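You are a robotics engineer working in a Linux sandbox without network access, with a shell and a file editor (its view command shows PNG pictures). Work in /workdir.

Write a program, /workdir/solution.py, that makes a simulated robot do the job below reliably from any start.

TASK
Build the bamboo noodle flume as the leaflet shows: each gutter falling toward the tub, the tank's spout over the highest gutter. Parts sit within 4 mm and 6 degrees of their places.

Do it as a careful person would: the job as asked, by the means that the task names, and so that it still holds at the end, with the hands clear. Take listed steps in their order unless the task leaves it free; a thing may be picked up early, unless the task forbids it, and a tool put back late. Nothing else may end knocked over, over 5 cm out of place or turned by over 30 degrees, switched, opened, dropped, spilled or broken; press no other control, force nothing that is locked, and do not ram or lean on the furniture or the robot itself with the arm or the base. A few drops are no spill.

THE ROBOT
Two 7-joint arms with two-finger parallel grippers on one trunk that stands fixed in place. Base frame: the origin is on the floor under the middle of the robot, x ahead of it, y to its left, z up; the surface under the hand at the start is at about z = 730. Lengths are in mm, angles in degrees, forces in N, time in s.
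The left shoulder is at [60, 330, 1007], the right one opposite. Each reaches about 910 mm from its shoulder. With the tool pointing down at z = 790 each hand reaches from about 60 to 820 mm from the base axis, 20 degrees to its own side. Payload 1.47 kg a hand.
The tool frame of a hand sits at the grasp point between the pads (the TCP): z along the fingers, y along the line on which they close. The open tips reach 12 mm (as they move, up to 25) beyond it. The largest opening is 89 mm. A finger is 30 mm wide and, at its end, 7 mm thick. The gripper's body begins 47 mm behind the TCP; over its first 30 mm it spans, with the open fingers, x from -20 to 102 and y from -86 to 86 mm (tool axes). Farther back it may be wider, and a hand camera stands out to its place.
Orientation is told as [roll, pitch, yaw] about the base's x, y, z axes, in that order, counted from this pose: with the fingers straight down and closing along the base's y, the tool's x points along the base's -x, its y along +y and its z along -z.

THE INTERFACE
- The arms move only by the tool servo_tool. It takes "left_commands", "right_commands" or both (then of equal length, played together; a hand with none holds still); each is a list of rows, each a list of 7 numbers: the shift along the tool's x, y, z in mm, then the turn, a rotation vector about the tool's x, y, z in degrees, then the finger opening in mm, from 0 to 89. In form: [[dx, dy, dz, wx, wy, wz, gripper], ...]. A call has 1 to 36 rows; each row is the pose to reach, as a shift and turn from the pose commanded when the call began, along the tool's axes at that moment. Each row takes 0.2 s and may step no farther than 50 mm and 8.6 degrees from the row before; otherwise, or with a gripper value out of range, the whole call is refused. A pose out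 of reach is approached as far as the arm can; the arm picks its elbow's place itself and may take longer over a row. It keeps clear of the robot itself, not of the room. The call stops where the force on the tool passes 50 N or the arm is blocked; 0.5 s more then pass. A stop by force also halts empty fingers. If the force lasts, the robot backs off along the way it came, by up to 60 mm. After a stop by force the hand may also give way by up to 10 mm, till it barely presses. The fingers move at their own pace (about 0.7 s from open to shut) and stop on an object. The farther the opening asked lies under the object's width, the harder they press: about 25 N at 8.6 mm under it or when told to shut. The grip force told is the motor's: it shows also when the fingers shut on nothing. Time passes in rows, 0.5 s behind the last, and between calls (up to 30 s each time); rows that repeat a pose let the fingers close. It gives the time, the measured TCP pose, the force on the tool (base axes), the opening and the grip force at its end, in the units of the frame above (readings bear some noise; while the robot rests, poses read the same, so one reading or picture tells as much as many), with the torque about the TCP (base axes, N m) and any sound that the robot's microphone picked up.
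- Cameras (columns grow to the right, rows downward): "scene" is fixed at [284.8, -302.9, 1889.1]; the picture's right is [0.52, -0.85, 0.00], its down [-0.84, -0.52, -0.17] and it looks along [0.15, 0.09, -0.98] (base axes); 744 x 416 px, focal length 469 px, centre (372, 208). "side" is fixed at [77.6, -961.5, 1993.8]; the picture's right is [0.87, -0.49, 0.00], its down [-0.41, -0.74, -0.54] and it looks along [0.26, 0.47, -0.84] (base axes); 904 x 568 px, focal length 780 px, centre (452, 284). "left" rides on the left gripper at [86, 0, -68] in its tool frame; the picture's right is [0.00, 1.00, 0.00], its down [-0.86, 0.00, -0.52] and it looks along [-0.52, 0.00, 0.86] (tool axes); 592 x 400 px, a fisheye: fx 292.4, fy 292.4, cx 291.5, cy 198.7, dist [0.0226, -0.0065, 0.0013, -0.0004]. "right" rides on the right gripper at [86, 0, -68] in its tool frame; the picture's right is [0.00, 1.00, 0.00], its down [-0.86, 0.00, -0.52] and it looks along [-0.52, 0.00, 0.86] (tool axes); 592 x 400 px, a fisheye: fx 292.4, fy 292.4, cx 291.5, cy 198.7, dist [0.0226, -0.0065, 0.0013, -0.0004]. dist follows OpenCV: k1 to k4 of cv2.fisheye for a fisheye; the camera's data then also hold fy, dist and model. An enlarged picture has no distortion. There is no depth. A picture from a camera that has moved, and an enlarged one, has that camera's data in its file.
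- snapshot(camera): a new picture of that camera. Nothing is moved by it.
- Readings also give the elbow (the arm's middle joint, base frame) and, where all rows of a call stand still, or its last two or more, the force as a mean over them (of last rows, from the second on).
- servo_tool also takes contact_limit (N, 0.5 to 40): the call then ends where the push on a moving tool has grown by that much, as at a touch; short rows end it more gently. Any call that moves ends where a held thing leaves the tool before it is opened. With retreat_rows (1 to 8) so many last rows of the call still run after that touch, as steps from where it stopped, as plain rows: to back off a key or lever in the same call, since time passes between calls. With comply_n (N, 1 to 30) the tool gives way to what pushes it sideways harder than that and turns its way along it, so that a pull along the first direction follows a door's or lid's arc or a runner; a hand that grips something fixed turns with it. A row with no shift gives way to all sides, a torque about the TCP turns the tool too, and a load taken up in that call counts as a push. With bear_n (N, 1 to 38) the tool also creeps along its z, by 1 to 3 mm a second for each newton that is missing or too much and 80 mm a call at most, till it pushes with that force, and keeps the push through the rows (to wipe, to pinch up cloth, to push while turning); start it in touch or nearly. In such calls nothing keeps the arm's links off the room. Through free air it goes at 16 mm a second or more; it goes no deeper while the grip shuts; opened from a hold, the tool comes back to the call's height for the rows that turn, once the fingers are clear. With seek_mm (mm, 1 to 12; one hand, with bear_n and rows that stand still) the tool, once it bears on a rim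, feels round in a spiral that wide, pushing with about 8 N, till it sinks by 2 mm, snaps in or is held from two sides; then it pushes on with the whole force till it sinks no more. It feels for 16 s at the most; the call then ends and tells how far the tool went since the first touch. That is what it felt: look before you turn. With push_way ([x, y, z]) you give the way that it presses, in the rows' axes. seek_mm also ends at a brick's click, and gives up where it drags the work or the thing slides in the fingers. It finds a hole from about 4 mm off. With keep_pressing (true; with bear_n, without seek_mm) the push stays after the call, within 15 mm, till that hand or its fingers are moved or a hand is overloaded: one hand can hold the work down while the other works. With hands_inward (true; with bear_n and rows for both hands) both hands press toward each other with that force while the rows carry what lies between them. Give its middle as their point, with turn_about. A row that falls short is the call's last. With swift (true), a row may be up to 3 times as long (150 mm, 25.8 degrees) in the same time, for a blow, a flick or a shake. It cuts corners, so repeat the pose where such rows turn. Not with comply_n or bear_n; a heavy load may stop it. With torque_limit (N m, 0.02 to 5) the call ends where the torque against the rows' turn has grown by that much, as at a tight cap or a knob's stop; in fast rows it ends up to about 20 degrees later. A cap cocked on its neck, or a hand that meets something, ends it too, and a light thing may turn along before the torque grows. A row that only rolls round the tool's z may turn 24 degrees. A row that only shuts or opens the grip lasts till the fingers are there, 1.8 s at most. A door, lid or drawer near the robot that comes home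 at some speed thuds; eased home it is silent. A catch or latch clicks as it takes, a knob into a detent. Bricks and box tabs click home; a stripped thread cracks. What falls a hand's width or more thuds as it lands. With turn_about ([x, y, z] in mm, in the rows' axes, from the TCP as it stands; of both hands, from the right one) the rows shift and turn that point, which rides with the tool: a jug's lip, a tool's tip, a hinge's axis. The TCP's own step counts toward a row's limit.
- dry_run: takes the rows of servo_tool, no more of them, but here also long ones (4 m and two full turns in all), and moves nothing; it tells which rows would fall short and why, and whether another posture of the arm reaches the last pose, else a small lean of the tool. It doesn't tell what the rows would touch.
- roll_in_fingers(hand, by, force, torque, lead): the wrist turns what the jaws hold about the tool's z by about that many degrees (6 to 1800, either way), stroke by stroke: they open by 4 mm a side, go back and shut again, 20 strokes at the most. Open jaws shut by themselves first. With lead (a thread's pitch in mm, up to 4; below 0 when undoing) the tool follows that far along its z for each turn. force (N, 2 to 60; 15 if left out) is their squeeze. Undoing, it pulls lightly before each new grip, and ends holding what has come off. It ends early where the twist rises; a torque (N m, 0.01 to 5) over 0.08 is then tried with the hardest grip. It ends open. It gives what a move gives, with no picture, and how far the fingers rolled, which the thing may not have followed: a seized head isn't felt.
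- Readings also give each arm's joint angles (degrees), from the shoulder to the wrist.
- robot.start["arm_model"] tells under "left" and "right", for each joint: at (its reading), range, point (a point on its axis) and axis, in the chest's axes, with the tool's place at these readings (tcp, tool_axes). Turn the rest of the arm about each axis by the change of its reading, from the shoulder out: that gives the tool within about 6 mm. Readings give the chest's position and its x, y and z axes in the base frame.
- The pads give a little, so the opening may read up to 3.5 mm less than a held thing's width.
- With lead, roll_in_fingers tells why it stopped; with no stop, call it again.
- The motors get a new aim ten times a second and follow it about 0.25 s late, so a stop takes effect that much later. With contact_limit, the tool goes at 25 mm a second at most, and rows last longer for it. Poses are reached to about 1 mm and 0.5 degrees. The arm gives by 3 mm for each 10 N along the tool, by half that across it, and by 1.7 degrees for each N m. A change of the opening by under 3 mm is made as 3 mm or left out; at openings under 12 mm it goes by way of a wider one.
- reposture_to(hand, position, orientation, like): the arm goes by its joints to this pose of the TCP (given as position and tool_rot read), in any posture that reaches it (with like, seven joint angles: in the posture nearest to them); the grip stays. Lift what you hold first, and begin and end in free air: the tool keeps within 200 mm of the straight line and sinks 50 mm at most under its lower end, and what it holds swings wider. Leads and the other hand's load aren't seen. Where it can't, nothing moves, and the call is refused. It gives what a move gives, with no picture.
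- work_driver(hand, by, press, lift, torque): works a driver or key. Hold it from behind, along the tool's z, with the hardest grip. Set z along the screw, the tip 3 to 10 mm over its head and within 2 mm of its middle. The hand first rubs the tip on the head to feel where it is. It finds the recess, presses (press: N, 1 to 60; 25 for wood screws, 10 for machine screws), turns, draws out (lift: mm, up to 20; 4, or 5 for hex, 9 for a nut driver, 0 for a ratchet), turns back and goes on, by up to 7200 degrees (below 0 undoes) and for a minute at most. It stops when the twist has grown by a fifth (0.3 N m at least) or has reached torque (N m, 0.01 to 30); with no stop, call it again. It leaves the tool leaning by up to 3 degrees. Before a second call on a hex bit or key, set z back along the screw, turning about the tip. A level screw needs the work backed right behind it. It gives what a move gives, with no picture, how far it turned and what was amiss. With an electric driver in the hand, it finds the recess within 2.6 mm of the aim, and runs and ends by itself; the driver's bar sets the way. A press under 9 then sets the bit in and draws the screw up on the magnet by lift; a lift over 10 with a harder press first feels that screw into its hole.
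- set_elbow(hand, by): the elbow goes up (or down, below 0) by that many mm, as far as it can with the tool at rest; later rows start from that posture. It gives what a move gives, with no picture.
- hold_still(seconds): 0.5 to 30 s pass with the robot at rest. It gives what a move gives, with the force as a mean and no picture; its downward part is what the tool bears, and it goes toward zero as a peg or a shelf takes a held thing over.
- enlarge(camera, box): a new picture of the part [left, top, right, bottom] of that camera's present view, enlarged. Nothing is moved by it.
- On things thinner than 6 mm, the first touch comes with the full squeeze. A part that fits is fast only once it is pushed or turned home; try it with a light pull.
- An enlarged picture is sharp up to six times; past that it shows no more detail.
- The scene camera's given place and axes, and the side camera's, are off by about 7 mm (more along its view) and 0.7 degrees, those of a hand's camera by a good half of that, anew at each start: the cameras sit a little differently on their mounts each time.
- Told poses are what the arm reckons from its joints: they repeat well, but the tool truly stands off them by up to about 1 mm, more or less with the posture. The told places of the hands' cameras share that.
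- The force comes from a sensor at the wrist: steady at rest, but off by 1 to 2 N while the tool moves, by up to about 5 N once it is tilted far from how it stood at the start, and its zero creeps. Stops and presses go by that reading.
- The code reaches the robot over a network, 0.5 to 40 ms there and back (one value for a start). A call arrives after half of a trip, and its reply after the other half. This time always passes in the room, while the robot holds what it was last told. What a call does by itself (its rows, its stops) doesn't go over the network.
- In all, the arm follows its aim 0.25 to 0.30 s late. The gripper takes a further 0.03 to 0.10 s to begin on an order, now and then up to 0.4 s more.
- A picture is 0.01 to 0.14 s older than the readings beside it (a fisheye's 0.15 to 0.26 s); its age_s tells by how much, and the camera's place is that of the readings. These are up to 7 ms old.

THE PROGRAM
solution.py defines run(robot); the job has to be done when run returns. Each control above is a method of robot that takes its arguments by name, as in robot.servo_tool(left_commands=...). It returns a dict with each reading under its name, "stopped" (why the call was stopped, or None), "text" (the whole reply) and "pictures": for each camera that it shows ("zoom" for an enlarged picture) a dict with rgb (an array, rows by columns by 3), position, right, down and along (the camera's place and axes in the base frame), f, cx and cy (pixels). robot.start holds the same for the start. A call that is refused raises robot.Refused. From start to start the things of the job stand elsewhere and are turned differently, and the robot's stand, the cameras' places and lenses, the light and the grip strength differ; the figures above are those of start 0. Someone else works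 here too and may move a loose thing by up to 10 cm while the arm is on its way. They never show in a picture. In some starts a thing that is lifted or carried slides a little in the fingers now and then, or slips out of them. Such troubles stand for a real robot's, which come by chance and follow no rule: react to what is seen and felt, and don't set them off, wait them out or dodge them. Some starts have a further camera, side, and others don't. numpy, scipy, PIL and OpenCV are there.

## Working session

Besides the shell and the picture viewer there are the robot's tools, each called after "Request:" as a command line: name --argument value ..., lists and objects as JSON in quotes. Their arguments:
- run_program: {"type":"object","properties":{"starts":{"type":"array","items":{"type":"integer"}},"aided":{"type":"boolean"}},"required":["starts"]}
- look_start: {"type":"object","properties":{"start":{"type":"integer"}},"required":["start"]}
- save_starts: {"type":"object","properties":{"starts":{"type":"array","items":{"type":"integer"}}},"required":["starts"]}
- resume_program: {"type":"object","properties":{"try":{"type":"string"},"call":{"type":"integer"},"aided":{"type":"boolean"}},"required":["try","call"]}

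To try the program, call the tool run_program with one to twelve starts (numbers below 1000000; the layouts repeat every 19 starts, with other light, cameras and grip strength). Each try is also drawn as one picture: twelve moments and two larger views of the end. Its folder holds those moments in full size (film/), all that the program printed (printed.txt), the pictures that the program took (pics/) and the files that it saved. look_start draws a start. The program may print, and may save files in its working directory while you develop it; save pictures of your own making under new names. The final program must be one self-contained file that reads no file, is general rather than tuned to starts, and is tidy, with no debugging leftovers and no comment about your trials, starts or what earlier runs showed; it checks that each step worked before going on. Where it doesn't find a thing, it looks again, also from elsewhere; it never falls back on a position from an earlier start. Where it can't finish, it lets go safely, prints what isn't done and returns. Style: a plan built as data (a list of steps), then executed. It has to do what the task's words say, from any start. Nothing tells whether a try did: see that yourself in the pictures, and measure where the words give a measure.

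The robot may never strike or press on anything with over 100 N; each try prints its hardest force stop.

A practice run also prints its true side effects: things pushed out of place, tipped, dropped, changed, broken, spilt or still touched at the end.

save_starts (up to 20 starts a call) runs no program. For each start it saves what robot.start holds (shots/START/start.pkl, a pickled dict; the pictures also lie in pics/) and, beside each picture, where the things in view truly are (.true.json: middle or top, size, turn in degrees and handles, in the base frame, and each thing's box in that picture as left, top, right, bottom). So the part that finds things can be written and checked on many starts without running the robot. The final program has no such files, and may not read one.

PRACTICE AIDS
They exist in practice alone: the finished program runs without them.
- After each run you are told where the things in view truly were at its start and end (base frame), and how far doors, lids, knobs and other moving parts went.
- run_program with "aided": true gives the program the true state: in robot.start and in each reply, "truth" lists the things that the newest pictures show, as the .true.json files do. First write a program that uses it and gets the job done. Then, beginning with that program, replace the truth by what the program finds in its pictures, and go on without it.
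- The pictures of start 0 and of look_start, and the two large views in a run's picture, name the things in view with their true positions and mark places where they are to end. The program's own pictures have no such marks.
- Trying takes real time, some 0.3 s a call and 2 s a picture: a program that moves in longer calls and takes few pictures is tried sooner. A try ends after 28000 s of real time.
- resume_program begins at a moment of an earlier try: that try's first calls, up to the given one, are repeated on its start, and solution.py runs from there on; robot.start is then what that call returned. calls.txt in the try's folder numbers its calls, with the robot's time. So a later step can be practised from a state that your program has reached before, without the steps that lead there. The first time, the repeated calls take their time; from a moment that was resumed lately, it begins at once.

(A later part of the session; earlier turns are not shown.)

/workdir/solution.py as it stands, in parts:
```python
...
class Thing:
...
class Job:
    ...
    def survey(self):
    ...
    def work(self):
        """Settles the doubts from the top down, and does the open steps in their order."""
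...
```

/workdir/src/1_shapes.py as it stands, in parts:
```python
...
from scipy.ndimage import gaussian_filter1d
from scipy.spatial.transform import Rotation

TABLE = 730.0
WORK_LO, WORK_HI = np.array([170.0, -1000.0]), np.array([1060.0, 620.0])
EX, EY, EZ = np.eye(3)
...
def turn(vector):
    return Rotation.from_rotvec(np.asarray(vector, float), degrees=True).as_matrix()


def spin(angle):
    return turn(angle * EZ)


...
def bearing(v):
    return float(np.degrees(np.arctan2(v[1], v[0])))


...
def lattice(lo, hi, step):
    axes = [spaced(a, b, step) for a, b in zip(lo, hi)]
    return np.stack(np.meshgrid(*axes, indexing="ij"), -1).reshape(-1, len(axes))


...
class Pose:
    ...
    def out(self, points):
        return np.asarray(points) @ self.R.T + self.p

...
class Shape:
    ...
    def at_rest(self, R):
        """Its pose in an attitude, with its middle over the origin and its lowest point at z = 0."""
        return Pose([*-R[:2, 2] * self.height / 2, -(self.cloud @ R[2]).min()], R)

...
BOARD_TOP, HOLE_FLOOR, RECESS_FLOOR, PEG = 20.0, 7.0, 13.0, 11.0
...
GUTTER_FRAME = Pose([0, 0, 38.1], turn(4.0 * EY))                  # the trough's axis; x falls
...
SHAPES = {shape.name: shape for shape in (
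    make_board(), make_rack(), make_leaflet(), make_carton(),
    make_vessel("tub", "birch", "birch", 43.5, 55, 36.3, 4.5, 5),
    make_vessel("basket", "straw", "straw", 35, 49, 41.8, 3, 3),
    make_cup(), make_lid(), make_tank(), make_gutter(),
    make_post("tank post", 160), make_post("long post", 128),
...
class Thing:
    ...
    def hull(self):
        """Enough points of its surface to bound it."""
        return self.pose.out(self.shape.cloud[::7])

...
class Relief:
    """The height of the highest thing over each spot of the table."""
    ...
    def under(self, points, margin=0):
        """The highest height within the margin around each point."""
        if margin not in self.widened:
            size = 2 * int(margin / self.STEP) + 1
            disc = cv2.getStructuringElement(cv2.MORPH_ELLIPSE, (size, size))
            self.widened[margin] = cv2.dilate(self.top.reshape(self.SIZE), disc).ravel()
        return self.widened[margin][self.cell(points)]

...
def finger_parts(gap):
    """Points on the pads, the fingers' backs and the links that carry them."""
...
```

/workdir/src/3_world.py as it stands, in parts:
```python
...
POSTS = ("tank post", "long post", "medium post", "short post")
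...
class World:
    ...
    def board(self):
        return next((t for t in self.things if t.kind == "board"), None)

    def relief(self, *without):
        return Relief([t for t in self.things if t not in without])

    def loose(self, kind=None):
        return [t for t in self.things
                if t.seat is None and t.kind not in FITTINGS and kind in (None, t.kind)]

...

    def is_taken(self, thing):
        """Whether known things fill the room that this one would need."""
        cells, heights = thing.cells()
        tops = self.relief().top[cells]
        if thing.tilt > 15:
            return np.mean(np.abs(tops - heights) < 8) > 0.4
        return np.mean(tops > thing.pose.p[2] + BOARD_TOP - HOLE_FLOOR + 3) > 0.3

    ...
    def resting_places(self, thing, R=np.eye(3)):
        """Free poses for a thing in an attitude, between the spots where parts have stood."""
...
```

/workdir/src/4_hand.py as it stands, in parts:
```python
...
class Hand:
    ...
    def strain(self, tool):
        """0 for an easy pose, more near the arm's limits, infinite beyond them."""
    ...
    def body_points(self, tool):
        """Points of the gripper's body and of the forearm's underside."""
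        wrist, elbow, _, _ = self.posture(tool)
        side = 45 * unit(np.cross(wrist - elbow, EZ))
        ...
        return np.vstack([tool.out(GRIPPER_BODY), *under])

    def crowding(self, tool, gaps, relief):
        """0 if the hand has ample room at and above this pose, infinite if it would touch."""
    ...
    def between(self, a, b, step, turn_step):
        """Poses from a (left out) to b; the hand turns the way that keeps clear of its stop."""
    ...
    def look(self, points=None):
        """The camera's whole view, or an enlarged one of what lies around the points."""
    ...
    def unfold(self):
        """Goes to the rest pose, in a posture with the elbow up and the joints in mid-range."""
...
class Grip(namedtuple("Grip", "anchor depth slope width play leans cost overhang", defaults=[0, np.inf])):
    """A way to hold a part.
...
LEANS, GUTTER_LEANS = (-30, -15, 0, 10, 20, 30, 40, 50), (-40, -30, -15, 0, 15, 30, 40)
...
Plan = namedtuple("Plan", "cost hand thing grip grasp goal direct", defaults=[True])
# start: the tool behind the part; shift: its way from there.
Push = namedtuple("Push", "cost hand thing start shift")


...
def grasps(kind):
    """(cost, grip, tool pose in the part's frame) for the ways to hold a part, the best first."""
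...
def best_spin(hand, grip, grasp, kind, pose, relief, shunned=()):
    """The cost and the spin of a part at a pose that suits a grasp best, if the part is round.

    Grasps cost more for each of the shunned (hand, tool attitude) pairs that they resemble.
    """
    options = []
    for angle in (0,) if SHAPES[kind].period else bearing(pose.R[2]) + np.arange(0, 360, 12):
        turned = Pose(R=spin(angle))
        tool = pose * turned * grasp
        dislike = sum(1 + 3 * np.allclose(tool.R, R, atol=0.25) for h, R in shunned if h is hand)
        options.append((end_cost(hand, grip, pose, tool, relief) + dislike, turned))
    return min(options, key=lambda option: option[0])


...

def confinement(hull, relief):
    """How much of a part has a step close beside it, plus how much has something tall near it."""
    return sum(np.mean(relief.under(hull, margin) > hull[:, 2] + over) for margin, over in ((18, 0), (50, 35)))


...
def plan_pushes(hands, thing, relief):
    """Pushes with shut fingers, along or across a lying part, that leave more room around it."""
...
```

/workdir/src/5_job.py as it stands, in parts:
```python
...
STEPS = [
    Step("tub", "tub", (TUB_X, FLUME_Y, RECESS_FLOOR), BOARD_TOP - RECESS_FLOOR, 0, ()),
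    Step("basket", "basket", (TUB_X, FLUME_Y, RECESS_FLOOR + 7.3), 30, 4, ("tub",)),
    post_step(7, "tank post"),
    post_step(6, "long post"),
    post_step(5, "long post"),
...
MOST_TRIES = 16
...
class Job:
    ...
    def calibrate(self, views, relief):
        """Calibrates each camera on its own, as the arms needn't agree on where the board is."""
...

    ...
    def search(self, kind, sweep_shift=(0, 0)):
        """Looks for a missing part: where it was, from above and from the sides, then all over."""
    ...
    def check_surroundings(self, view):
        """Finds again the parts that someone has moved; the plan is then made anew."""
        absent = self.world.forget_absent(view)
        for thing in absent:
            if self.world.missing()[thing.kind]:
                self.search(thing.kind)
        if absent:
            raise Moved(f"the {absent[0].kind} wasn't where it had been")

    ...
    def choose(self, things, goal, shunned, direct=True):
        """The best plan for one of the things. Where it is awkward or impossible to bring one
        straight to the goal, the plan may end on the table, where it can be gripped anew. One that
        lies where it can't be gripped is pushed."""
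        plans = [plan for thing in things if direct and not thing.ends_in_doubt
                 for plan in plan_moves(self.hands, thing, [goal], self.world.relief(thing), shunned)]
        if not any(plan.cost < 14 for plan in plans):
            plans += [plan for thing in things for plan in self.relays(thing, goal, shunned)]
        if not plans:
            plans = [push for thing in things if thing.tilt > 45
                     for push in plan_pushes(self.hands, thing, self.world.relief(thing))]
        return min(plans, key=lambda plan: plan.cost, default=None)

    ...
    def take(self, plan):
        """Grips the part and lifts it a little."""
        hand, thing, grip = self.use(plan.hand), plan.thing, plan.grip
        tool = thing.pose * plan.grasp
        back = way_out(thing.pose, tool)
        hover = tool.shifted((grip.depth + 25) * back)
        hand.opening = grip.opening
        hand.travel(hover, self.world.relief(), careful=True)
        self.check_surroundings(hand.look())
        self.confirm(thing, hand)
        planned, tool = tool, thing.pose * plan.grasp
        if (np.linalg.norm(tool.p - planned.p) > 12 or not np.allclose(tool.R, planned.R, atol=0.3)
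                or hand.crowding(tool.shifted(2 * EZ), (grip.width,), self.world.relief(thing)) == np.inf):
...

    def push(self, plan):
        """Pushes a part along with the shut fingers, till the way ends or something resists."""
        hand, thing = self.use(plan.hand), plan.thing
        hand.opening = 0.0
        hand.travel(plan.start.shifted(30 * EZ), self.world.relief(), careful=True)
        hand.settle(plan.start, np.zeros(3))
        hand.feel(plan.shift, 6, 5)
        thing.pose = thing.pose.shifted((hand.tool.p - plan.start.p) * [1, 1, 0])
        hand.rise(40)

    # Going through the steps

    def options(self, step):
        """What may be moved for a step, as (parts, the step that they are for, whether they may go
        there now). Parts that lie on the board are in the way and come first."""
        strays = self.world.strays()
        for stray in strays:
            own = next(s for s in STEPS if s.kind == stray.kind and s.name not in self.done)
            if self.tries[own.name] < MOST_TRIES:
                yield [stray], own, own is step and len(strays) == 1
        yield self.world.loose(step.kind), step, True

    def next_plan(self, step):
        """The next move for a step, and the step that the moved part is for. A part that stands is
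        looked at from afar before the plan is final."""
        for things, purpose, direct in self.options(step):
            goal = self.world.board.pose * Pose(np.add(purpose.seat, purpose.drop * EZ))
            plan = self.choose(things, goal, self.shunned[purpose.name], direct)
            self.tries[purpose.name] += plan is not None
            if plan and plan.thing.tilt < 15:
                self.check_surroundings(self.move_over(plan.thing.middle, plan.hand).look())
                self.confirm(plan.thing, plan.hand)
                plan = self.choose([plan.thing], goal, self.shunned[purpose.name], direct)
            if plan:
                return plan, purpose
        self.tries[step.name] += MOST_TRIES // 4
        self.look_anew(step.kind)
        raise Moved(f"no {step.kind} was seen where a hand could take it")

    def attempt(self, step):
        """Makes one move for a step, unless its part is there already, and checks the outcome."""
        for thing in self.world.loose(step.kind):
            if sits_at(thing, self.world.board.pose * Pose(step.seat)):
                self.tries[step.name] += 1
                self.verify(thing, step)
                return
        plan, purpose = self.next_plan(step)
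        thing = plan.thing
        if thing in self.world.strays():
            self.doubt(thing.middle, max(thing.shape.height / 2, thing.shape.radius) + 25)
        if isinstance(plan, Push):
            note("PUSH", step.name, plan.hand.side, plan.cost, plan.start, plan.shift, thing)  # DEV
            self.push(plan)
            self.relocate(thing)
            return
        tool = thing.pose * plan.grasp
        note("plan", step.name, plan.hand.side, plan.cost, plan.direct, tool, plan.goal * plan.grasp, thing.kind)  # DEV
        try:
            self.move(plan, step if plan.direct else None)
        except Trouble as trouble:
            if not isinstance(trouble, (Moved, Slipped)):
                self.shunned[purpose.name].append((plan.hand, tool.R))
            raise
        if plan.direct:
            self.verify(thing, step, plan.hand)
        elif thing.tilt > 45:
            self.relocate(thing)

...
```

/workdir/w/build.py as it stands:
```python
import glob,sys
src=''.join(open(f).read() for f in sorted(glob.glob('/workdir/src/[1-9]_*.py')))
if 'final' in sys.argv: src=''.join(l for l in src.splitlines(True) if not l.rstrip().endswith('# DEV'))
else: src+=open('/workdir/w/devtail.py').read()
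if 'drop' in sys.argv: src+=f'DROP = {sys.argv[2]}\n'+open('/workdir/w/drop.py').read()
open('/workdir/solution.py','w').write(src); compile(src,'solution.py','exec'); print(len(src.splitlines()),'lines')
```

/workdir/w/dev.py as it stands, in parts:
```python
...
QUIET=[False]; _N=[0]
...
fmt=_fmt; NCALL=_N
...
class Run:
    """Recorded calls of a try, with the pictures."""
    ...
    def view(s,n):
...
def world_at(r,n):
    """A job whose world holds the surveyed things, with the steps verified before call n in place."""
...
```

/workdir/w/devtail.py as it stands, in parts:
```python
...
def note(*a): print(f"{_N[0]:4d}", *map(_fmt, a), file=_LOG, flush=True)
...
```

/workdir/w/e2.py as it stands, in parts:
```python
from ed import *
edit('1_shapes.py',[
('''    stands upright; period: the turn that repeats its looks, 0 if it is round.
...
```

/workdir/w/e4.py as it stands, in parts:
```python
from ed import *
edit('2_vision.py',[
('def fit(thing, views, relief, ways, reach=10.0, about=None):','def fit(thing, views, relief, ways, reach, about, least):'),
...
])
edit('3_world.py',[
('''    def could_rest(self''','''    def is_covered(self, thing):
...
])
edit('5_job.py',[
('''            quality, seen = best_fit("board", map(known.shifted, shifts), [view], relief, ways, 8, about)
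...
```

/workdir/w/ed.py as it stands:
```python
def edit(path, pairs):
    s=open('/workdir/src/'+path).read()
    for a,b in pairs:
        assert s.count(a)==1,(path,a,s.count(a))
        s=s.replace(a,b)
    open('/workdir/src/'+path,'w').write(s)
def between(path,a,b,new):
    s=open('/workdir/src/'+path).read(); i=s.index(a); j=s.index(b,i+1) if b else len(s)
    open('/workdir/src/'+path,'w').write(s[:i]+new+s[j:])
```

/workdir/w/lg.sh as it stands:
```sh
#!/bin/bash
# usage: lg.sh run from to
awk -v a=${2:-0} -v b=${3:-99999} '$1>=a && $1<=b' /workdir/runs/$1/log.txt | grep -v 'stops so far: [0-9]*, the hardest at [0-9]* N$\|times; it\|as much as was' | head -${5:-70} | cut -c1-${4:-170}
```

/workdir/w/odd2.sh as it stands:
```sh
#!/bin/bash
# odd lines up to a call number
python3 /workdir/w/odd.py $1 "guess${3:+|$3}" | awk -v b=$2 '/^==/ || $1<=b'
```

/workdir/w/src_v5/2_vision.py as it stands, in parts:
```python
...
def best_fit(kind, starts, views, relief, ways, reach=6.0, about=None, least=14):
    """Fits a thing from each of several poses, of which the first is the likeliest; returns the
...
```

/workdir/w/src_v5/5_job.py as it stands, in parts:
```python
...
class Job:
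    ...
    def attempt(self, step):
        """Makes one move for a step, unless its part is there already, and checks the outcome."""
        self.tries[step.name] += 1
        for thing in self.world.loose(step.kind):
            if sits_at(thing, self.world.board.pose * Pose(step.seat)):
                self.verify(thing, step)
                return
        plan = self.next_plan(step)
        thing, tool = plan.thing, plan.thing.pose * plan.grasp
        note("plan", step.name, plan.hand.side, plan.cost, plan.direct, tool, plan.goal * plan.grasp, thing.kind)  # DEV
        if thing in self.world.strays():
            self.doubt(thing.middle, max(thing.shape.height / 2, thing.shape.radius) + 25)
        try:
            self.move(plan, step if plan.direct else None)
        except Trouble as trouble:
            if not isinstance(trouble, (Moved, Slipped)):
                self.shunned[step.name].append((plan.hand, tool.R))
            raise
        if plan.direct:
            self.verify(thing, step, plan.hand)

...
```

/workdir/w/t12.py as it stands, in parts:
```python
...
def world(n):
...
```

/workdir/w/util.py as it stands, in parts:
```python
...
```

```bash
cd /workdir/w; cat > e1.py <<'E'
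from ed import *
between('4_hand.py','LYING_LEANS = (','# grasp: the tool in','''ACROSS_LEANS = (-105, -90, -75, 75, 90, 105)
LYING_LEANS = (-52, -45, -38, -30, 45, 52, 60, *ACROSS_LEANS)


def post_grips(length):
    """A post is held at its shoulder. One that lies may also be taken across, anywhere along it,
    and a short one by its two ends, which needs no room beside it."""
    shoulder = length - PEG
    grips = [Grip((0, 0, shoulder), 32, 0, 28, 8, LEANS),
             Grip((0, 0, shoulder), 32, 0, 28, 7, LYING_LEANS, 3, 10.5)]
    grips += [Grip((0, 0, z), 32, 0, 28, 7, ACROSS_LEANS, cost + abs(z - 10 - length / 2) / 30, overhang)
              for z in np.arange(25, shoulder, 24) for cost, overhang in ((1, 10.5), (5, 4.5))]
    if shoulder < 86:
        grips.append(Grip((0, 14, shoulder / 2), 6.5, 90, shoulder, 6, (0,), 18))
    return grips


GRIPS = {
    **{kind: post_grips(SHAPES[kind].height) for kind in POSTS},
    "gutter": [Grip(GUTTER_FRAME.p, 26, 0, 44, 8, GUTTER_LEANS),
               *[Grip(GUTTER_FRAME.out(x * EX), 15, 0, 44, 7, GUTTER_LEANS, 2 + abs(x) / 30)
                 for x in (0, -50, 50)],
               *[Grip(GUTTER_FRAME.out([x, 19.8, 0]), 13, 21, 6, 5, GUTTER_LEANS, 6 + abs(x) / 30)
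                 for x in (0, -40, 40)]],
    "tank": [Grip((0, 0, 80), 32, 0, 54, 8, LEANS),
             Grip((0, 0, 80), 36, 0, 54, 7, LYING_LEANS, 3, 18),
             Grip((0, 0, 80), 36, 0, 54, 7, LYING_LEANS, 7, 5),
             Grip((0, 0, 21), 30, 0, 54, 7, ACROSS_LEANS, 7, 5),
             Grip((0, 27, 40), 20, 90, 80, 4.5, (0,), 12)],
    "cup": [Grip((0, 0, 55), 28, 0, 55, 8, LEANS),
            Grip((0, 23, 55), 18, 6, 8.5, 5, LEANS[:-1], 1.5),
            Grip((0, 0, 55), 30, 0, 55, 7, LYING_LEANS, 5, 18),
            Grip((0, 0, 55), 30, 0, 55, 7, LYING_LEANS, 9, 4),
            Grip((0, 25, 27.5), 18, 90, 55, 7, (0,), 12)],
    "lid": [Grip((0, 0, 27), 12, 0, 17.4, 9, LEANS)],
    "tub": [Grip((0, 51.6, 37.3), 20, 16, 7, 9.5, LEANS[:-1])],
    "basket": [Grip((0, 45.8, 43), 10, 19.5, 5.5, 6, LEANS[:-1])],
}

''')
E
python3 e1.py; export OMP_NUM_THREADS=1; (timeout 570 python3 t16.py 0,2,4,6,8 "post|tank|cup" 7 > o1.txt 2>&1 &  timeout 570 python3 t16.py 1,3,5,7,9 "post|tank|cup" 7 > o2.txt 2>&1; wait); cat o1.txt o2.txt | grep -v "post [0-9]"
```

```text
2 tank none [-187, 109, 27]/-1/90
2 tank none [-325, 274, 27]/104/90
[(('cup', 'ends'), 12), (('cup', 'ok'), 58), (('long post', 'ok'), 70), (('medium post', 'ends'), 2), (('medium post', 'none'), 2), (('medium post', 'ok'), 66), (('short post', 'ends'), 8), (('short post', 'none'), 4), (('short post', 'ok'), 58), (('tank', 'ends'), 2), (('tank', 'none'), 2), (('tank', 'ok'), 31), (('tank post', 'none'), 2), (('tank post', 'ok'), 33)]
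[(('cup', 'ends'), 21), (('cup', 'ok'), 49), (('long post', 'ok'), 70), (('medium post', 'ends'), 1), (('medium post', 'none'), 1), (('medium post', 'ok'), 68), (('short post', 'ends'), 6), (('short post', 'ok'), 63), (('short post', 'push'), 1), (('tank', 'ok'), 35), (('tank post', 'ok'), 35)]
```

```bash
cd /workdir/w; cp -r ../src src_v6_push; cat > e1.py <<'E'
from ed import *
between('4_hand.py','\n\ndef confinement(',None,'')
edit('4_hand.py',[('''# start: the tool behind the part; shift: its way from there.
Push = namedtuple("Push", "cost hand thing start shift")
''','')])
between('5_job.py','    def push(self','    # Going through the steps','')
between('5_job.py','        if isinstance(plan, Push):','        tool = thing.pose * plan.grasp\n        note("plan"','')
edit('5_job.py',[
('''        if not plans:
            plans = [push for thing in things if thing.tilt > 45
                     for push in plan_pushes(self.hands, thing, self.world.relief(thing))]
''',''),
(''' anew. One that
        lies where it can't be gripped is pushed."""''',''' anew."""'''),
('''        thing = plan.thing
        if thing in self.world.strays():''','''        thing, tool = plan.thing, plan.thing.pose * plan.grasp
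        if thing in self.world.strays():'''),
('''        tool = thing.pose * plan.grasp
        note("plan"''','''        note("plan"'''),
])
between('5_job.py','    def options(self','    def next_plan(self','''    def options(self, step):
        """What may be moved for a step, as (parts, the step that they are for, whether they may go
        there now). Parts that lie on the board are in the way and come first; those that stand
        close to the wanted ones come last."""
        def aside(things):
            for thing in things:
                own = next(s for s in STEPS if s.kind == thing.kind and s.name not in self.done)
                if self.tries[own.name] < MOST_TRIES:
                    yield [thing], own, own is step and things == strays == [thing]

        strays, wanted = self.world.strays(), self.world.loose(step.kind)
        yield from aside(strays)
        yield wanted, step, True
        yield from aside(self.world.neighbours(wanted))

''')
edit('3_world.py',[('''    def is_taken(self, thing):''','''    def neighbours(self, things):
        """The other loose parts that are close to these, the closest first."""
        gaps = {other: min((cdist(other.hull[::5, :2], t.hull[::5, :2]).min() for t in things), default=np.inf)
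                for other in self.loose() if other not in things}
        return sorted((other for other in gaps if gaps[other] < 50), key=gaps.get)

    def is_taken(self, thing):''')])
edit('1_shapes.py',[('''from scipy.spatial.transform''','''from scipy.spatial.distance import cdist
from scipy.spatial.transform''')])
E
python3 e1.py; cd ..; python3 w/build.py; python3 w/names.py; tail -5 src/4_hand.py; grep -n "def resting_places" -A 16 src/3_world.py; grep -n "def relays" -A 20 src/5_job.py
```

```text
2053 lines
undefined []
unused []
long [(628, 112), (858, 111), (1550, 111), (1662, 112), (2021, 135), (2031, 116), (2034, 136), (2043, 164), (2044, 131)]
                if cost + extra + leaving < best.cost:
                    best = Plan(cost + extra + leaving, hand, thing, grip, at_start * grasp,
                                goal * at_goal * at_start.inverse())
        if best.hand:
            yield best
156:    def resting_places(self, thing, R=np.eye(3)):
157-        """Free poses for a thing in an attitude, between the spots where parts have stood."""
158-        hull, relief = cv2.convexHull(np.float32(self.footholds)), self.relief(thing)
159-        spots = [p for p in lattice(WORK_LO, WORK_HI, 20) if cv2.pointPolygonTest(hull, tuple(p), True) > 5]
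160-        angles = range(0, 360, 45 if R[2, 2] < 0.9 else 90 if thing.shape.period else 360)
161-        rest, used = thing.shape.at_rest(R), []
162-        for spot in sorted(spots, key=lambda p: np.linalg.norm(p - [450, 0])):
163-            if all(np.linalg.norm(spot - other) > 55 for other in used):
164-                for angle in angles:
165-                    pose = Pose([*spot, TABLE], spin(angle)) * rest
166-                    if relief.under(pose.out(thing.shape.cloud[::11]), 20).max() <= TABLE:
167-                        used.append(spot)
168-                        yield pose
310:    def relays(self, thing, goal, shunned):
311-        """A few plans that leave a thing on the table: upright, where a hand can take it on to
312-        the goal, or else still lying, where a hand has the room to stand it up."""
313-        relief, plans = self.world.relief(thing), []
314-        cleared = self.world.relief(thing, *self.world.strays())
315-        for lying in (False, True)[:1 + (thing.tilt > 45)]:
316-            rests = self.world.resting_places(thing, thing.flat_attitude if lying else np.eye(3))
317-            for first in plan_moves(self.hands, thing, itertools.islice(rests, 120), relief, shunned):
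318-                laid = Thing(thing.kind, first.goal)
319-                then = Pose([*laid.middle[:2], TABLE], goal.R) if lying else goal
320-                plans += [first._replace(cost=first.cost + onward.cost + 3 + 6 * lying, direct=False)
321-                          for onward in plan_moves(self.hands, laid, [then], cleared)]
322-                if len(plans) == 10:
323-                    break
324-            if any(plan.cost < 25 for plan in plans):
325-                break
326-        return plans
327-
328-    def take(self, plan):
329-        """Grips the part and lifts it a little."""
330-        hand, thing, grip = self.use(plan.hand), plan.thing, plan.grip
```

```bash
cd /workdir/w; cat > e1.py <<'E'
from ed import *
edit('5_job.py',[("own is step and things == strays == [thing]","own is step and strays == [thing]")])
between('3_world.py','    def resting_places',None,'''    def resting_places(self, thing, R=np.eye(3)):
        """Free poses for a thing in an attitude, between the spots where parts have stood. Fallen
        parts are given more room, as they are harder to take."""
        hull, relief = cv2.convexHull(np.float32(self.footholds)), self.relief(thing)
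        fallen = Relief([t for t in self.loose() if t.tilt > 15 and t is not thing])
        spots = [p for p in lattice(WORK_LO, WORK_HI, 20) if cv2.pointPolygonTest(hull, tuple(p), True) > 5]
        angles = range(0, 360, 45 if R[2, 2] < 0.9 else 90 if thing.shape.period else 360)
        rest, used = thing.shape.at_rest(R), []
        for spot in sorted(spots, key=lambda p: np.linalg.norm(p - [450, 0])):
            if all(np.linalg.norm(spot - other) > 55 for other in used):
                for angle in angles:
                    pose = Pose([*spot, TABLE], spin(angle)) * rest
                    points = pose.out(thing.shape.cloud[::11])
                    if max(relief.under(points, 20).max(), fallen.under(points, 60).max()) <= TABLE:
                        used.append(spot)
                        yield pose
''')
E
python3 e1.py; cd ..; python3 w/build.py; tail -3 runs/017_start61/calls.txt
```

```text
2056 lines
1076 1867.1 s servo_tool
1077 1871.6 s servo_tool
1078 1874.0 s servo_tool
```

Request:
resume_program --try "017_start61" --call 1077 --aided true

```text
start 61: the program ran to its end; ended at 3803 s after 1141 calls; force stops 0; side effects: none; picture: runs/018_start61/film.png
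truly, at the start (base frame, mm): flume board middle [687.0, -150.0, 740.0], turned -90.0 degrees; tank post middle [550.0, 18.0, 817.0], turned -90.0 degrees; long post middle [550.0, -262.0, 801.0], turned -90.0 degrees; long post middle [550.0, -94.0, 801.0], turned -90.0 degrees; medium post middle [544.0, -382.0, 778.0], turned -127.0 degrees; medium post middle [472.0, -482.0, 778.0], turned 77.0 degrees; short post middle [550.0, -38.0, 769.0], turned -90.0 degrees; short post middle [798.0, -96.0, 762.0], turned 179.0 degrees; bamboo gutter middle [461.0, 89.0, 752.0], turned 94.0 degrees; bamboo gutter middle [468.0, -111.0, 752.0], turned -77.0 degrees; bamboo gutter middle [474.0, -326.0, 752.0], turned -93.0 degrees; bamboo tank middle [628.0, 223.0, 770.0], turned 75.0 degrees; tank lid middle [528.0, 268.0, 743.0], turned 80.0 degrees; noodle tub middle [817.0, -555.0, 749.0], turned 79.0 degrees; straining basket middle [619.0, -626.0, 752.0], turned 1.0 degrees; dipping cup middle [558.0, 109.0, 758.0], turned -97.0 degrees
truly, at the end (base frame, mm): flume board middle [687.0, -150.0, 740.0], turned -90.0 degrees; tank post middle [711.0, 125.0, 817.0], turned -67.0 degrees; long post middle [710.0, 51.0, 801.0], turned -70.0 degrees; long post middle [711.0, -29.0, 801.0], turned 169.0 degrees; medium post middle [710.0, -90.0, 785.0], turned -38.0 degrees; medium post middle [590.0, -164.0, 744.0], turned -180.0 degrees; short post middle [710.0, -229.0, 769.0], turned -102.0 degrees; short post middle [784.0, -228.0, 744.0], turned 174.0 degrees; bamboo gutter middle [461.0, 89.0, 752.0], turned 94.0 degrees; bamboo gutter middle [468.0, -111.0, 752.0], turned -77.0 degrees; bamboo gutter middle [474.0, -326.0, 752.0], turned -93.0 degrees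; bamboo tank middle [628.0, 223.0, 770.0], turned 75.0 degrees; tank lid middle [528.0, 268.0, 743.0], turned 80.0 degrees; noodle tub middle [710.0, -391.0, 762.0], turned 134.0 degrees; straining basket middle [710.0, -389.0, 772.0], turned 32.0 degrees; dipping cup middle [643.0, -199.0, 771.0], turned -114.0 degrees
tub: no tub was seen where a hand could take it
tub: no tub was seen where a hand could take it
tub: no tub was seen where a hand could take it
tub: no tub was seen where a hand could take it
post 5: no long post was seen where a hand could take it
post 3: no medium post was seen where a hand could take it
post 3: no medium post was seen where a hand could take it
post 3: no medium post was seen where a hand could take it
post 3: no medium post was seen where a hand could take it
post 1: no short post was seen where a hand could take it
post 1: no short post was seen where a hand could take it
post 1: no short post was seen where a hand could take it
post 1: no short post was seen where a hand could take it
Not done: tub, basket, post 3, post 1, lowest gutter, middle gutter, highest gutter, tank, lid
```

```bash
cd /workdir; w/odd2.sh 018_start61 2000 "elbow|UNFOLD|reach" | cut -c1-150 | grep -i "medium\|short\|post 3\|post 1" | head -30; w/lg.sh 018_start61 0 2000 150 3000| grep "guess.*\(medium\|short\) post" | head -20
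```

```text
 172 found <medium post [593.2 -212.4 754.2] y-175.8 t92>
 179 scrutiny <medium post [590.7 -210.2 745.1] y-179.4 t90> 1.00
 179 found <short post [781.0 -193.1 754.6] y5.0 t94>
 191 scrutiny <short post [787.0 -194.1 742.9] y-5.6 t90> 1.00
 686 plan post 5 right 7.33 False (711,-227,783 h-0 l-0 r0) (526,160,775 h48 l-0 r0) short post
 852 found <medium post [590.2 -209.8 742.4] y179.6 t90>
 859 scrutiny <medium post [590.5 -210.2 745.2] y-179.7 t90> 1.00
 859 TROUBLE post 3 no medium post was seen where a hand could take it
 869 found <medium post [590.3 -209.8 742.7] y179.6 t90>
 876 scrutiny <medium post [590.5 -210.1 745.1] y-179.9 t90> 1.00
 876 TROUBLE post 3 no medium post was seen where a hand could take it
 886 found <medium post [590.2 -209.7 742.1] y179.3 t89>
 893 scrutiny <medium post [590.5 -210.0 745.1] y-179.7 t90> 1.00
 893 TROUBLE post 3 no medium post was seen where a hand could take it
 906 found <medium post [590.4 -209.7 742.6] y179.5 t90>
 913 scrutiny <medium post [590.6 -210.3 745.1] y-179.7 t90> 0.99
 913 TROUBLE post 3 no medium post was seen where a hand could take it
 995 found <short post [786.4 -193.9 743.2] y-4.9 t90>
1005 scrutiny <short post [786.6 -194.3 744.5] y-4.4 t91> 0.98
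1005 scrutiny <short post [786.6 -194.4 744.5] y-4.4 t90> 0.98
1005 TROUBLE post 1 no short post was seen where a hand could take it
1015 found <short post [786.7 -194.0 743.2] y-5.3 t90>
1024 scrutiny <short post [786.5 -194.1 743.9] y-4.3 t91> 0.99
1024 scrutiny <short post [786.5 -194.1 743.8] y-4.4 t91> 0.99
1024 TROUBLE post 1 no short post was seen where a hand could take it
1034 found <short post [781.8 -250.1 742.7] y175.5 t90>
1043 scrutiny <short post [786.8 -194.3 742.2] y175.2 t90> 0.99
1043 TROUBLE post 1 no short post was seen where a hand could take it
1053 found <short post [786.7 -193.9 743.1] y-5.4 t90>
1062 scrutiny <short post [786.5 -193.8 743.6] y-4.4 t91> 1.00
 172   guess 0.75 0.75 False <medium post [710.3 -90.7 737.0] y0.0 t0> True
 172   guess 0.80 0.75 False <medium post [710.3 -90.7 737.0] y0.0 t0> True
 172   guess 0.64 0.72 False <short post [710.3 -229.5 737.0] y0.0 t0> True
 172   guess 0.93 0.89 True <medium post [593.2 -212.4 754.2] y-175.8 t92> True
 172   guess 0.92 0.70 True <medium post [593.0 -125.0 753.7] y-0.0 t90> True
 172   guess 0.92 0.88 True <medium post [593.2 -212.4 754.2] y-175.9 t92> True
 172   guess 0.90 0.83 True <medium post [590.7 -211.1 746.4] y171.5 t86> True
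 172   guess 0.90 0.69 True <medium post [593.2 -124.8 754.4] y2.0 t92> True
 172   guess 0.85 0.46 True <medium post [587.7 -205.6 736.8] y105.9 t49> True
 172   guess 0.83 0.50 True <medium post [597.6 -184.1 775.6] y-124.4 t127> True
 172   guess 0.80 0.54 True <medium post [597.6 -152.9 777.1] y28.5 t122> True
 172   guess 0.77 0.55 True <medium post [789.9 -255.3 717.6] y145.5 t42> True
 172   guess 0.72 0.60 True <medium post [609.1 -176.1 807.5] y20.2 t150> True
 172   guess 0.70 0.59 True <medium post [774.7 -176.7 779.3] y57.2 t122> True
 172   guess 0.89 0.77 True <short post [781.0 -193.1 754.4] y4.4 t93> True
 172   guess 0.87 0.76 True <short post [781.0 -193.1 754.3] y4.2 t93> True
 172   guess 0.87 0.78 True <short post [781.0 -193.1 754.6] y5.0 t94> True
 172   guess 0.86 0.57 True <short post [777.8 -236.1 764.5] y-157.4 t115> True
 172   guess 0.85 0.60 True <short post [778.7 -239.3 757.3] y-146.4 t126> True
 172   guess 0.84 0.53 True <short post [786.6 -254.9 730.3] y151.5 t65> True
```

```bash
cd /workdir/w; tail -1 ../runs/018_start61/log.txt; cat > t17.py <<'E'
from dev import *
QUIET[0]=True
r=Run('017_start61'); job=world_at(r,1100); w=job.world; b=w.board.pose
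for k,p,ax in (('medium post',[590.5,-210.2,745.1],[0,1,0]),('short post',[786.6,-194.3,744],[-0.078,-1,0])):
    t=w.loose(k)[0]; t.pose=Pose(p,spin(bearing(ax))@turn(90*EY))
t=w.loose('long post'); 
for x in t: x.pose=b*Pose(STEPS[4].seat)
print([fmt(t) for t in w.things if t.kind in('rack','board','leaflet')])
for k,s in (('medium post',STEPS[6]),('short post',STEPS[8])):
    t=w.loose(k)[0]; rel=w.relief(t)
    for c,grip,g in grasps(k):
        if grip.slope==90 and grip.play>4:
            for h in job.hands:
                for a in bearing(t.pose.R[2])+np.arange(0,360,12):
                    tool=t.pose*Pose(R=spin(a))*g
                    if tool.R[2,2]<-0.97:
                        f=tool.out(np.vstack(finger_parts(round(grip.opening))+finger_parts(round(grip.width)))); body=h.body_points(tool)
                        print(k,h.side,fmt(tool),'strain %.1f'%h.strain(tool),'crowd',h.crowding(tool,(grip.width,grip.opening),rel),'fing %.1f'%(f[:,2]-rel.under(f,2)).min(),'body %.1f'%(body[:,2]-rel.under(body,6)).min())
    t0=time.time(); p=job.choose([t],b*Pose(s.seat),[]); print(p and p.cost,time.time()-t0)
E
OMP_NUM_THREADS=1 python3 t17.py
```

```text
1141 real 2589.45 cpu 302.42
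['<board [686.7 -149.7 730.0] y-90.0 t0>', '<leaflet [838.0 -172.0 730.0] y0.0 t0>', '<rack [549.6 -148.7 730.0] y90.0 t0>']
medium post left (588,-168,766 h-0 l6 r0) strain 1.9 crowd inf fing 1.0 body 18.5
medium post left (593,-168,766 h-0 l-6 r0) strain inf crowd inf fing 1.0 body 12.2
medium post right (588,-168,766 h-0 l6 r0) strain 0.0 crowd inf fing 1.0 body 18.5
medium post right (593,-168,766 h-0 l-6 r0) strain 0.0 crowd inf fing 1.0 body 12.2
medium post left (588,-168,766 h180 l-6 r0) strain 3.1 crowd inf fing 1.0 body 48.3
medium post left (593,-168,766 h180 l6 r0) strain inf crowd inf fing 1.0 body 13.0
medium post right (588,-168,766 h180 l-6 r0) strain 3.0 crowd inf fing 1.0 body 48.3
medium post right (593,-168,766 h180 l6 r0) strain inf crowd inf fing 1.0 body 13.0
None 2.83874249458313
short post left (788,-221,772 h176 l6 r0) strain inf crowd 0 fing 3.0 body 41.6
short post left (782,-220,772 h176 l-6 r0) strain inf crowd inf fing -0.1 body 24.6
short post right (788,-221,772 h176 l6 r0) strain inf crowd 0 fing 3.0 body 41.6
short post right (782,-220,772 h176 l-6 r0) strain inf crowd inf fing -0.1 body 24.6
short post left (788,-221,772 h-4 l-6 r0) strain inf crowd inf fing 3.0 body -37.7
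short post left (782,-220,772 h-4 l6 r0) strain inf crowd inf fing -0.1 body 20.6
short post right (788,-221,772 h-4 l-6 r0) strain inf crowd inf fing 3.0 body -37.7
short post right (782,-220,772 h-4 l6 r0) strain 1.6 crowd inf fing -0.1 body 20.6
None 1.7796905040740967
```

```bash
cd /workdir/w; cat > e1.py <<'E'
from ed import *
edit('4_hand.py',[
('''        grips.append(Grip((0, 14, shoulder / 2), 6.5, 90, shoulder, 6, (0,), 18))
''','''        grips += [Grip((x, 14, shoulder / 2), 6.5, 90, shoulder, 6, (0,), 18 + abs(x) / 7) for x in (0, -7, 7)]
'''),
("np.arange(0, 360, 12)","np.arange(0, 360, 10)")])
E
python3 e1.py; OMP_NUM_THREADS=1 python3 t17.py | tail -22 | grep -v "crowd inf\|strain inf"; cat > mk.py <<'E'
# appends a harness that starts from the world of a recorded run
from dev import *
r=Run('017_start61'); job=world_at(r,1100); w=job.world; b=w.board.pose
for k,p,ax in (('medium post',[590.5,-210.2,745.1],[0,1,0]),('short post',[786.6,-194.3,744],[-0.078,-1,0]),('long post',[609,-606,744],[0,1,0])):
    t=w.loose(k)[0]; t.pose=Pose(p,spin(bearing(ax))@turn(90*EY))
done={id(t):n for n,t in job.done.items()}
T=[(t.kind,t.pose.p.tolist(),t.pose.R.tolist(),done.get(id(t))) for t in w.things]
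open('/workdir/solution.py','a').write(f'''
def _survey(self):
    w=self.world
    for kind,p,R,name in {T!r}:
        t=Thing(kind,Pose(p,R)); w.things.append(t)
        if name: t.seat=Pose(next(s.seat for s in STEPS if s.name==name)); self.done[name]=t
    w.footholds={[list(map(float,f)) for f in w.footholds]!r}
    for h in self.hands: h.mount[:]={ {k:v.tolist() for k,v in r.mounts.items()}!r}[h.side]; h.unfold()
    for s in STEPS:
        if s.name not in ("post 3","post 1"): self.tries[s.name]=99
        else: self.tries[s.name]=MOST_TRIES-6
Job.survey=_survey
def _build(self): self.survey(); self.work()
Job.build=_build
''')
E
cd ..; python3 w/build.py; cd w; OMP_NUM_THREADS=1 python3 mk.py
```

```text
short post right (789,-221,773 h-4 l6 r0) strain 2.6 crowd 9 fing 20.6 body 7.9
42.50590874721313 14.827377557754517
2056 lines
```

```bash
cd /workdir/w; OMP_NUM_THREADS=1 python3 t17.py | grep -v "crowd inf\|strain inf"
```

```text
['<board [686.7 -149.7 730.0] y-90.0 t0>', '<leaflet [838.0 -172.0 730.0] y0.0 t0>', '<rack [549.6 -148.7 730.0] y90.0 t0>']
medium post right (586,-168,766 h-0 l-6 r0) strain 0.0 crowd 0.7 fing 4.9 body 12.9
medium post left (595,-168,766 h180 l-6 r0) strain 3.9 crowd 5 fing 4.1 body 18.4
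medium post right (595,-168,766 h180 l-6 r0) strain 3.1 crowd 5 fing 4.1 body 18.4
medium post left (595,-168,766 h-0 l6 r0) strain 2.7 crowd 5 fing 4.1 body 18.1
medium post right (595,-168,766 h-0 l6 r0) strain 0.0 crowd 5 fing 4.1 body 18.1
38.072312301833236 15.531743288040161
short post right (789,-221,773 h-4 l6 r0) strain 2.6 crowd 9 fing 20.6 body 7.9
42.50590874721313 14.638971328735352
```

Request:
resume_program --try "017_start61" --call 1077 --aided true

```text
start 61: the program ran to its end; ended at 2214 s after 201 calls; force stops 0; side effects: none; picture: runs/019_start61/film.png
truly, at the start (base frame, mm): flume board middle [687.0, -150.0, 740.0], turned -90.0 degrees; tank post middle [550.0, 18.0, 817.0], turned -90.0 degrees; long post middle [550.0, -262.0, 801.0], turned -90.0 degrees; long post middle [550.0, -94.0, 801.0], turned -90.0 degrees; medium post middle [544.0, -382.0, 778.0], turned -127.0 degrees; medium post middle [472.0, -482.0, 778.0], turned 77.0 degrees; short post middle [550.0, -38.0, 769.0], turned -90.0 degrees; short post middle [798.0, -96.0, 762.0], turned 179.0 degrees; bamboo gutter middle [461.0, 89.0, 752.0], turned 94.0 degrees; bamboo gutter middle [468.0, -111.0, 752.0], turned -77.0 degrees; bamboo gutter middle [474.0, -326.0, 752.0], turned -93.0 degrees; bamboo tank middle [628.0, 223.0, 770.0], turned 75.0 degrees; tank lid middle [528.0, 268.0, 743.0], turned 80.0 degrees; noodle tub middle [817.0, -555.0, 749.0], turned 79.0 degrees; straining basket middle [619.0, -626.0, 752.0], turned 1.0 degrees; dipping cup middle [558.0, 109.0, 758.0], turned -97.0 degrees
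truly, at the end (base frame, mm): flume board middle [687.0, -150.0, 740.0], turned -90.0 degrees; tank post middle [709.0, 125.0, 817.0], turned -72.0 degrees; long post middle [711.0, 51.0, 801.0], turned -17.0 degrees; long post middle [609.0, -606.0, 744.0], turned -39.0 degrees; medium post middle [710.0, -90.0, 785.0], turned -104.0 degrees; medium post middle [710.0, -169.0, 785.0], turned 154.0 degrees; short post middle [710.0, -229.0, 769.0], turned -120.0 degrees; short post middle [710.0, -308.0, 769.0], turned 142.0 degrees; bamboo gutter middle [461.0, 89.0, 752.0], turned 94.0 degrees; bamboo gutter middle [468.0, -111.0, 752.0], turned -77.0 degrees; bamboo gutter middle [474.0, -326.0, 752.0], turned -93.0 degrees; bamboo tank middle [628.0, 223.0, 770.0], turned 75.0 degrees; tank lid middle [528.0, 268.0, 743.0], turned 80.0 degrees; noodle tub middle [710.0, -391.0, 762.0], turned 134.0 degrees; straining basket middle [710.0, -389.0, 772.0], turned 32.0 degrees; dipping cup middle [643.0, -199.0, 771.0], turned -114.0 degrees
post 1: the long post wasn't where it had been
Not done: post 5, lowest gutter, middle gutter, highest gutter, tank, lid
```

```bash
cd /workdir; w/lg.sh 019_start61 0 400 150 600 | grep -v "guess\|elbow\| board " | head -70
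```

```text
   4 plan post 3 right 38.34 False (584,-168,766 h-0 l0 r0) (507,-506,766 h-0 l-20 r-0) medium post
  11 confirm <medium post [590.1 -210.0 744.5] y90.1 t90> 0.99 [-0.4 0.2 -0.6]
  16 gap 84.90 [-0.1 -0.3 0.3]
  19 load medium post 1.00 foot [1.4 1.0 0.1] rot [-0.0 0.2 -0.1] 84.90
  24 load medium post 1.00 foot [-0.6 -0.1 -0.0] rot [-0.1 -0.1 0.2] 84.90
  26 lowered medium post 0.46 [1.0 0.5] (0, 0)
  28 load medium post 1.00 foot [0.7 -0.2 -0.2] rot [-0.1 0.1 -0.1] 84.90
  37 scrutiny <medium post [508.7 -548.1 744.9] y-179.4 t90> 1.00
  37 scrutiny <medium post [508.7 -548.1 744.9] y-179.4 t90> 1.00
  37 plan post 3 right 10.44 True (508,-467,762 h-90 l45 r-0) (710,-186,818 h-90 l-45 r0) medium post
  46 confirm <medium post [508.9 -547.3 744.1] y-179.0 t90> 0.98 [0.2 0.8 -0.8]
  51 gap 28.10 [-0.2 -0.4 0.3]
  54 load medium post 1.00 foot [0.1 0.5 0.1] rot [0.2 -0.6 -0.0] 28.10
  59 load medium post 0.98 foot [-1.2 -0.5 -0.7] rot [-0.2 0.1 0.0] 28.10
  63 lowered medium post 1.58 [0.3 1.2] (0, 0)
  65 load medium post 0.77 foot [2.4 -0.9 0.3] rot [-0.8 2.1 -0.0] 28.10
  70 verify post 3 1.00 [1.7 -0.2 1.4] [0.1 0.6 -0.0]
  70 plan post 1 right 43.62 False (786,-221,773 h-4 l10 r0) (553,-395,773 h-4 l-0 r0) short post
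  74   robot: right hand out of reach, approached as far as the arm can: row 1
  74 UNFOLD right [-175.0 49.0 139.0 127.0 -36.0 85.0 34.0]
  83 confirm <short post [786.7 -194.1 744.4] y-82.1 t90> 0.99 [0.1 0.2 0.4]
  89 gap 52.90 [0.4 -0.1 0.3]
  92 load short post 0.98 foot [0.5 1.1 -0.1] rot [0.3 0.5 -0.3] 52.90
  97 load short post 0.99 foot [0.2 -0.4 -0.2] rot [-0.1 0.0 0.3] 52.90
 100 lowered short post 0.58 [0.5 0.5] (0, 0)
 102 load short post 0.98 foot [0.3 0.3 -0.0] rot [0.2 0.1 0.3] 52.90
 112 scrutiny <short post [545.7 -367.9 745.3] y176.0 t90> 0.99
 112 scrutiny <short post [545.7 -367.9 745.3] y176.0 t90> 0.99
 112 plan post 1 right 14.22 False (545,-417,762 h86 l45 r10) (512,-516,779 h-70 l-45 r0) short post
 119 confirm <short post [545.4 -368.4 744.2] y176.1 t90> 1.00 [-0.3 -0.5 -1.1]
 123 gap 28.10 [0.1 0.8 0.4]
 126 load short post 1.00 foot [0.3 0.0 0.0] rot [-0.6 -0.2 0.0] 28.10
 132 load short post 0.97 foot [-0.6 0.1 1.1] rot [0.0 0.2 -0.0] 28.10
 134 lowered short post 0.59 [0.2 -0.0] (0, 0)
 136 load short post 0.97 foot [-0.8 -0.2 0.1] rot [-0.0 -0.2 0.0] 28.10
 144 absent <long post [609.0 -606.0 744.0] y90.0 t90> 0.38
 154 found <long post [650.6 -555.6 741.5] y-40.1 t90>
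 161 scrutiny <long post [650.8 -555.4 744.2] y-39.5 t90> 1.00
 161 scrutiny <long post [650.8 -555.4 744.2] y-39.5 t90> 1.00
 161 TROUBLE post 1 the long post wasn't where it had been
 167 confirm <short post [505.8 -499.7 730.2] y110.0 t0> 1.00 [-0.2 -0.3 0.2]
 167 plan post 1 right 2.53 True (506,-500,775 h-20 l-0 r0) (711,-305,782 h80 l-0 r0) short post
 174 confirm <short post [505.9 -499.6 730.5] y110.0 t0> 0.94 [0.1 0.1 0.2]
 180 gap 27.60 [-0.1 -0.3 0.1]
 183 load short post 0.95 foot [-0.3 0.7 0.0] rot [-0.1 -0.1 0.0] 27.60
 188 load short post 0.98 foot [1.1 -0.9 0.4] rot [0.1 -0.0 0.0] 27.60
 191 lowered short post 0.50 [-0.3 0.1] (0, 0)
 193 load short post 0.98 foot [-0.0 0.3 0.3] rot [-0.0 -0.3 0.0] 27.60
 198 verify post 1 0.97 [-0.2 -0.2 0.8] [0.1 -0.2 -0.0]
 201 real 465.41 cpu 60.92
```

```bash
cd /workdir; python3 w/build.py final; awk 'length>110 {print FILENAME": "FNR": "$0}' solution.py
```

```text
1998 lines
solution.py: 628:         return self.search(shape.marks, [Pose(R=spin(a)) for a in np.arange(0, shape.period or 1, step)], count)
solution.py: 858:         gaps = {other: min((cdist(other.hull[::5, :2], t.hull[::5, :2]).min() for t in things), default=np.inf)
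solution.py: 1332:         grips += [Grip((x, 14, shoulder / 2), 6.5, 90, shoulder, 6, (0,), 18 + abs(x) / 7) for x in (0, -7, 7)]
solution.py: 1547:         a, b = [calibrate(hand.mount, [view for view in views if view.mount is hand.mount], board.pose, relief)
solution.py: 1657:         quality, seen = best_fit(thing.kind, starts, [hand.look(thing.hull)], self.world.relief(thing), ways, 7)
```

```bash
cd /workdir/w; cat > e1.py <<'E'
from ed import *
edit('2_vision.py',[('''        return self.search(shape.marks, [Pose(R=spin(a)) for a in np.arange(0, shape.period or 1, step)], count)
''','''        stances = [Pose(R=spin(angle)) for angle in np.arange(0, shape.period or 1, step)]
        return self.search(shape.marks, stances, count)
''')])
between('3_world.py','        gaps = {other: min(','    def is_taken','''        points = np.vstack([np.full(3, np.inf), *[t.hull[::5] for t in things]])[:, :2]
        gaps = {t: cdist(t.hull[::5, :2], points).min() for t in self.loose() if t not in things}
        return sorted((t for t in gaps if gaps[t] < 50), key=gaps.get)

''')
edit('4_hand.py',[('''        grips += [Grip((x, 14, shoulder / 2), 6.5, 90, shoulder, 6, (0,), 18 + abs(x) / 7) for x in (0, -7, 7)]
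''','''        grips += [Grip((x, 14, shoulder / 2), 6.5, 90, shoulder, 6, (0,), 18 + bool(x)) for x in (0, -7, 7)]
''')])
edit('5_job.py',[('''        a, b = [calibrate(hand.mount, [view for view in views if view.mount is hand.mount], board.pose, relief)
''','''        a, b = [calibrate(hand.mount, [v for v in views if v.mount is hand.mount], board.pose, relief)
'''),
('''        quality, seen = best_fit(thing.kind, starts, [hand.look(thing.hull)], self.world.relief(thing), ways, 7)
''','''        views = [hand.look(thing.hull)]
        quality, seen = best_fit(thing.kind, starts, views, self.world.relief(thing), ways, 7)
''')])
E
python3 e1.py; cd ..; python3 w/build.py; python3 w/names.py; cd w; OMP_NUM_THREADS=1 python3 - <<'E'
from dev import *
r=Run('017_start61'); job=world_at(r,100); w=job.world
print(w.neighbours([]),[fmt(t) for t in w.neighbours(w.loose('gutter')[:1])],[ (len(a),b.name,c) for a,b,c in job.options(STEPS[3])])
E
```

```text
2058 lines
undefined []
unused []
long [(2026, 135), (2036, 116), (2039, 136), (2048, 164), (2049, 131)]
[] ['<medium post [544.7 -379.6 730.0] y0.0 t0>', '<long post [550.3 -260.2 737.0] y0.0 t0>'] [(2, 'post 6', True), (1, 'post 2', False), (1, 'lowest gutter', False), (1, 'lowest gutter', False)]
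```

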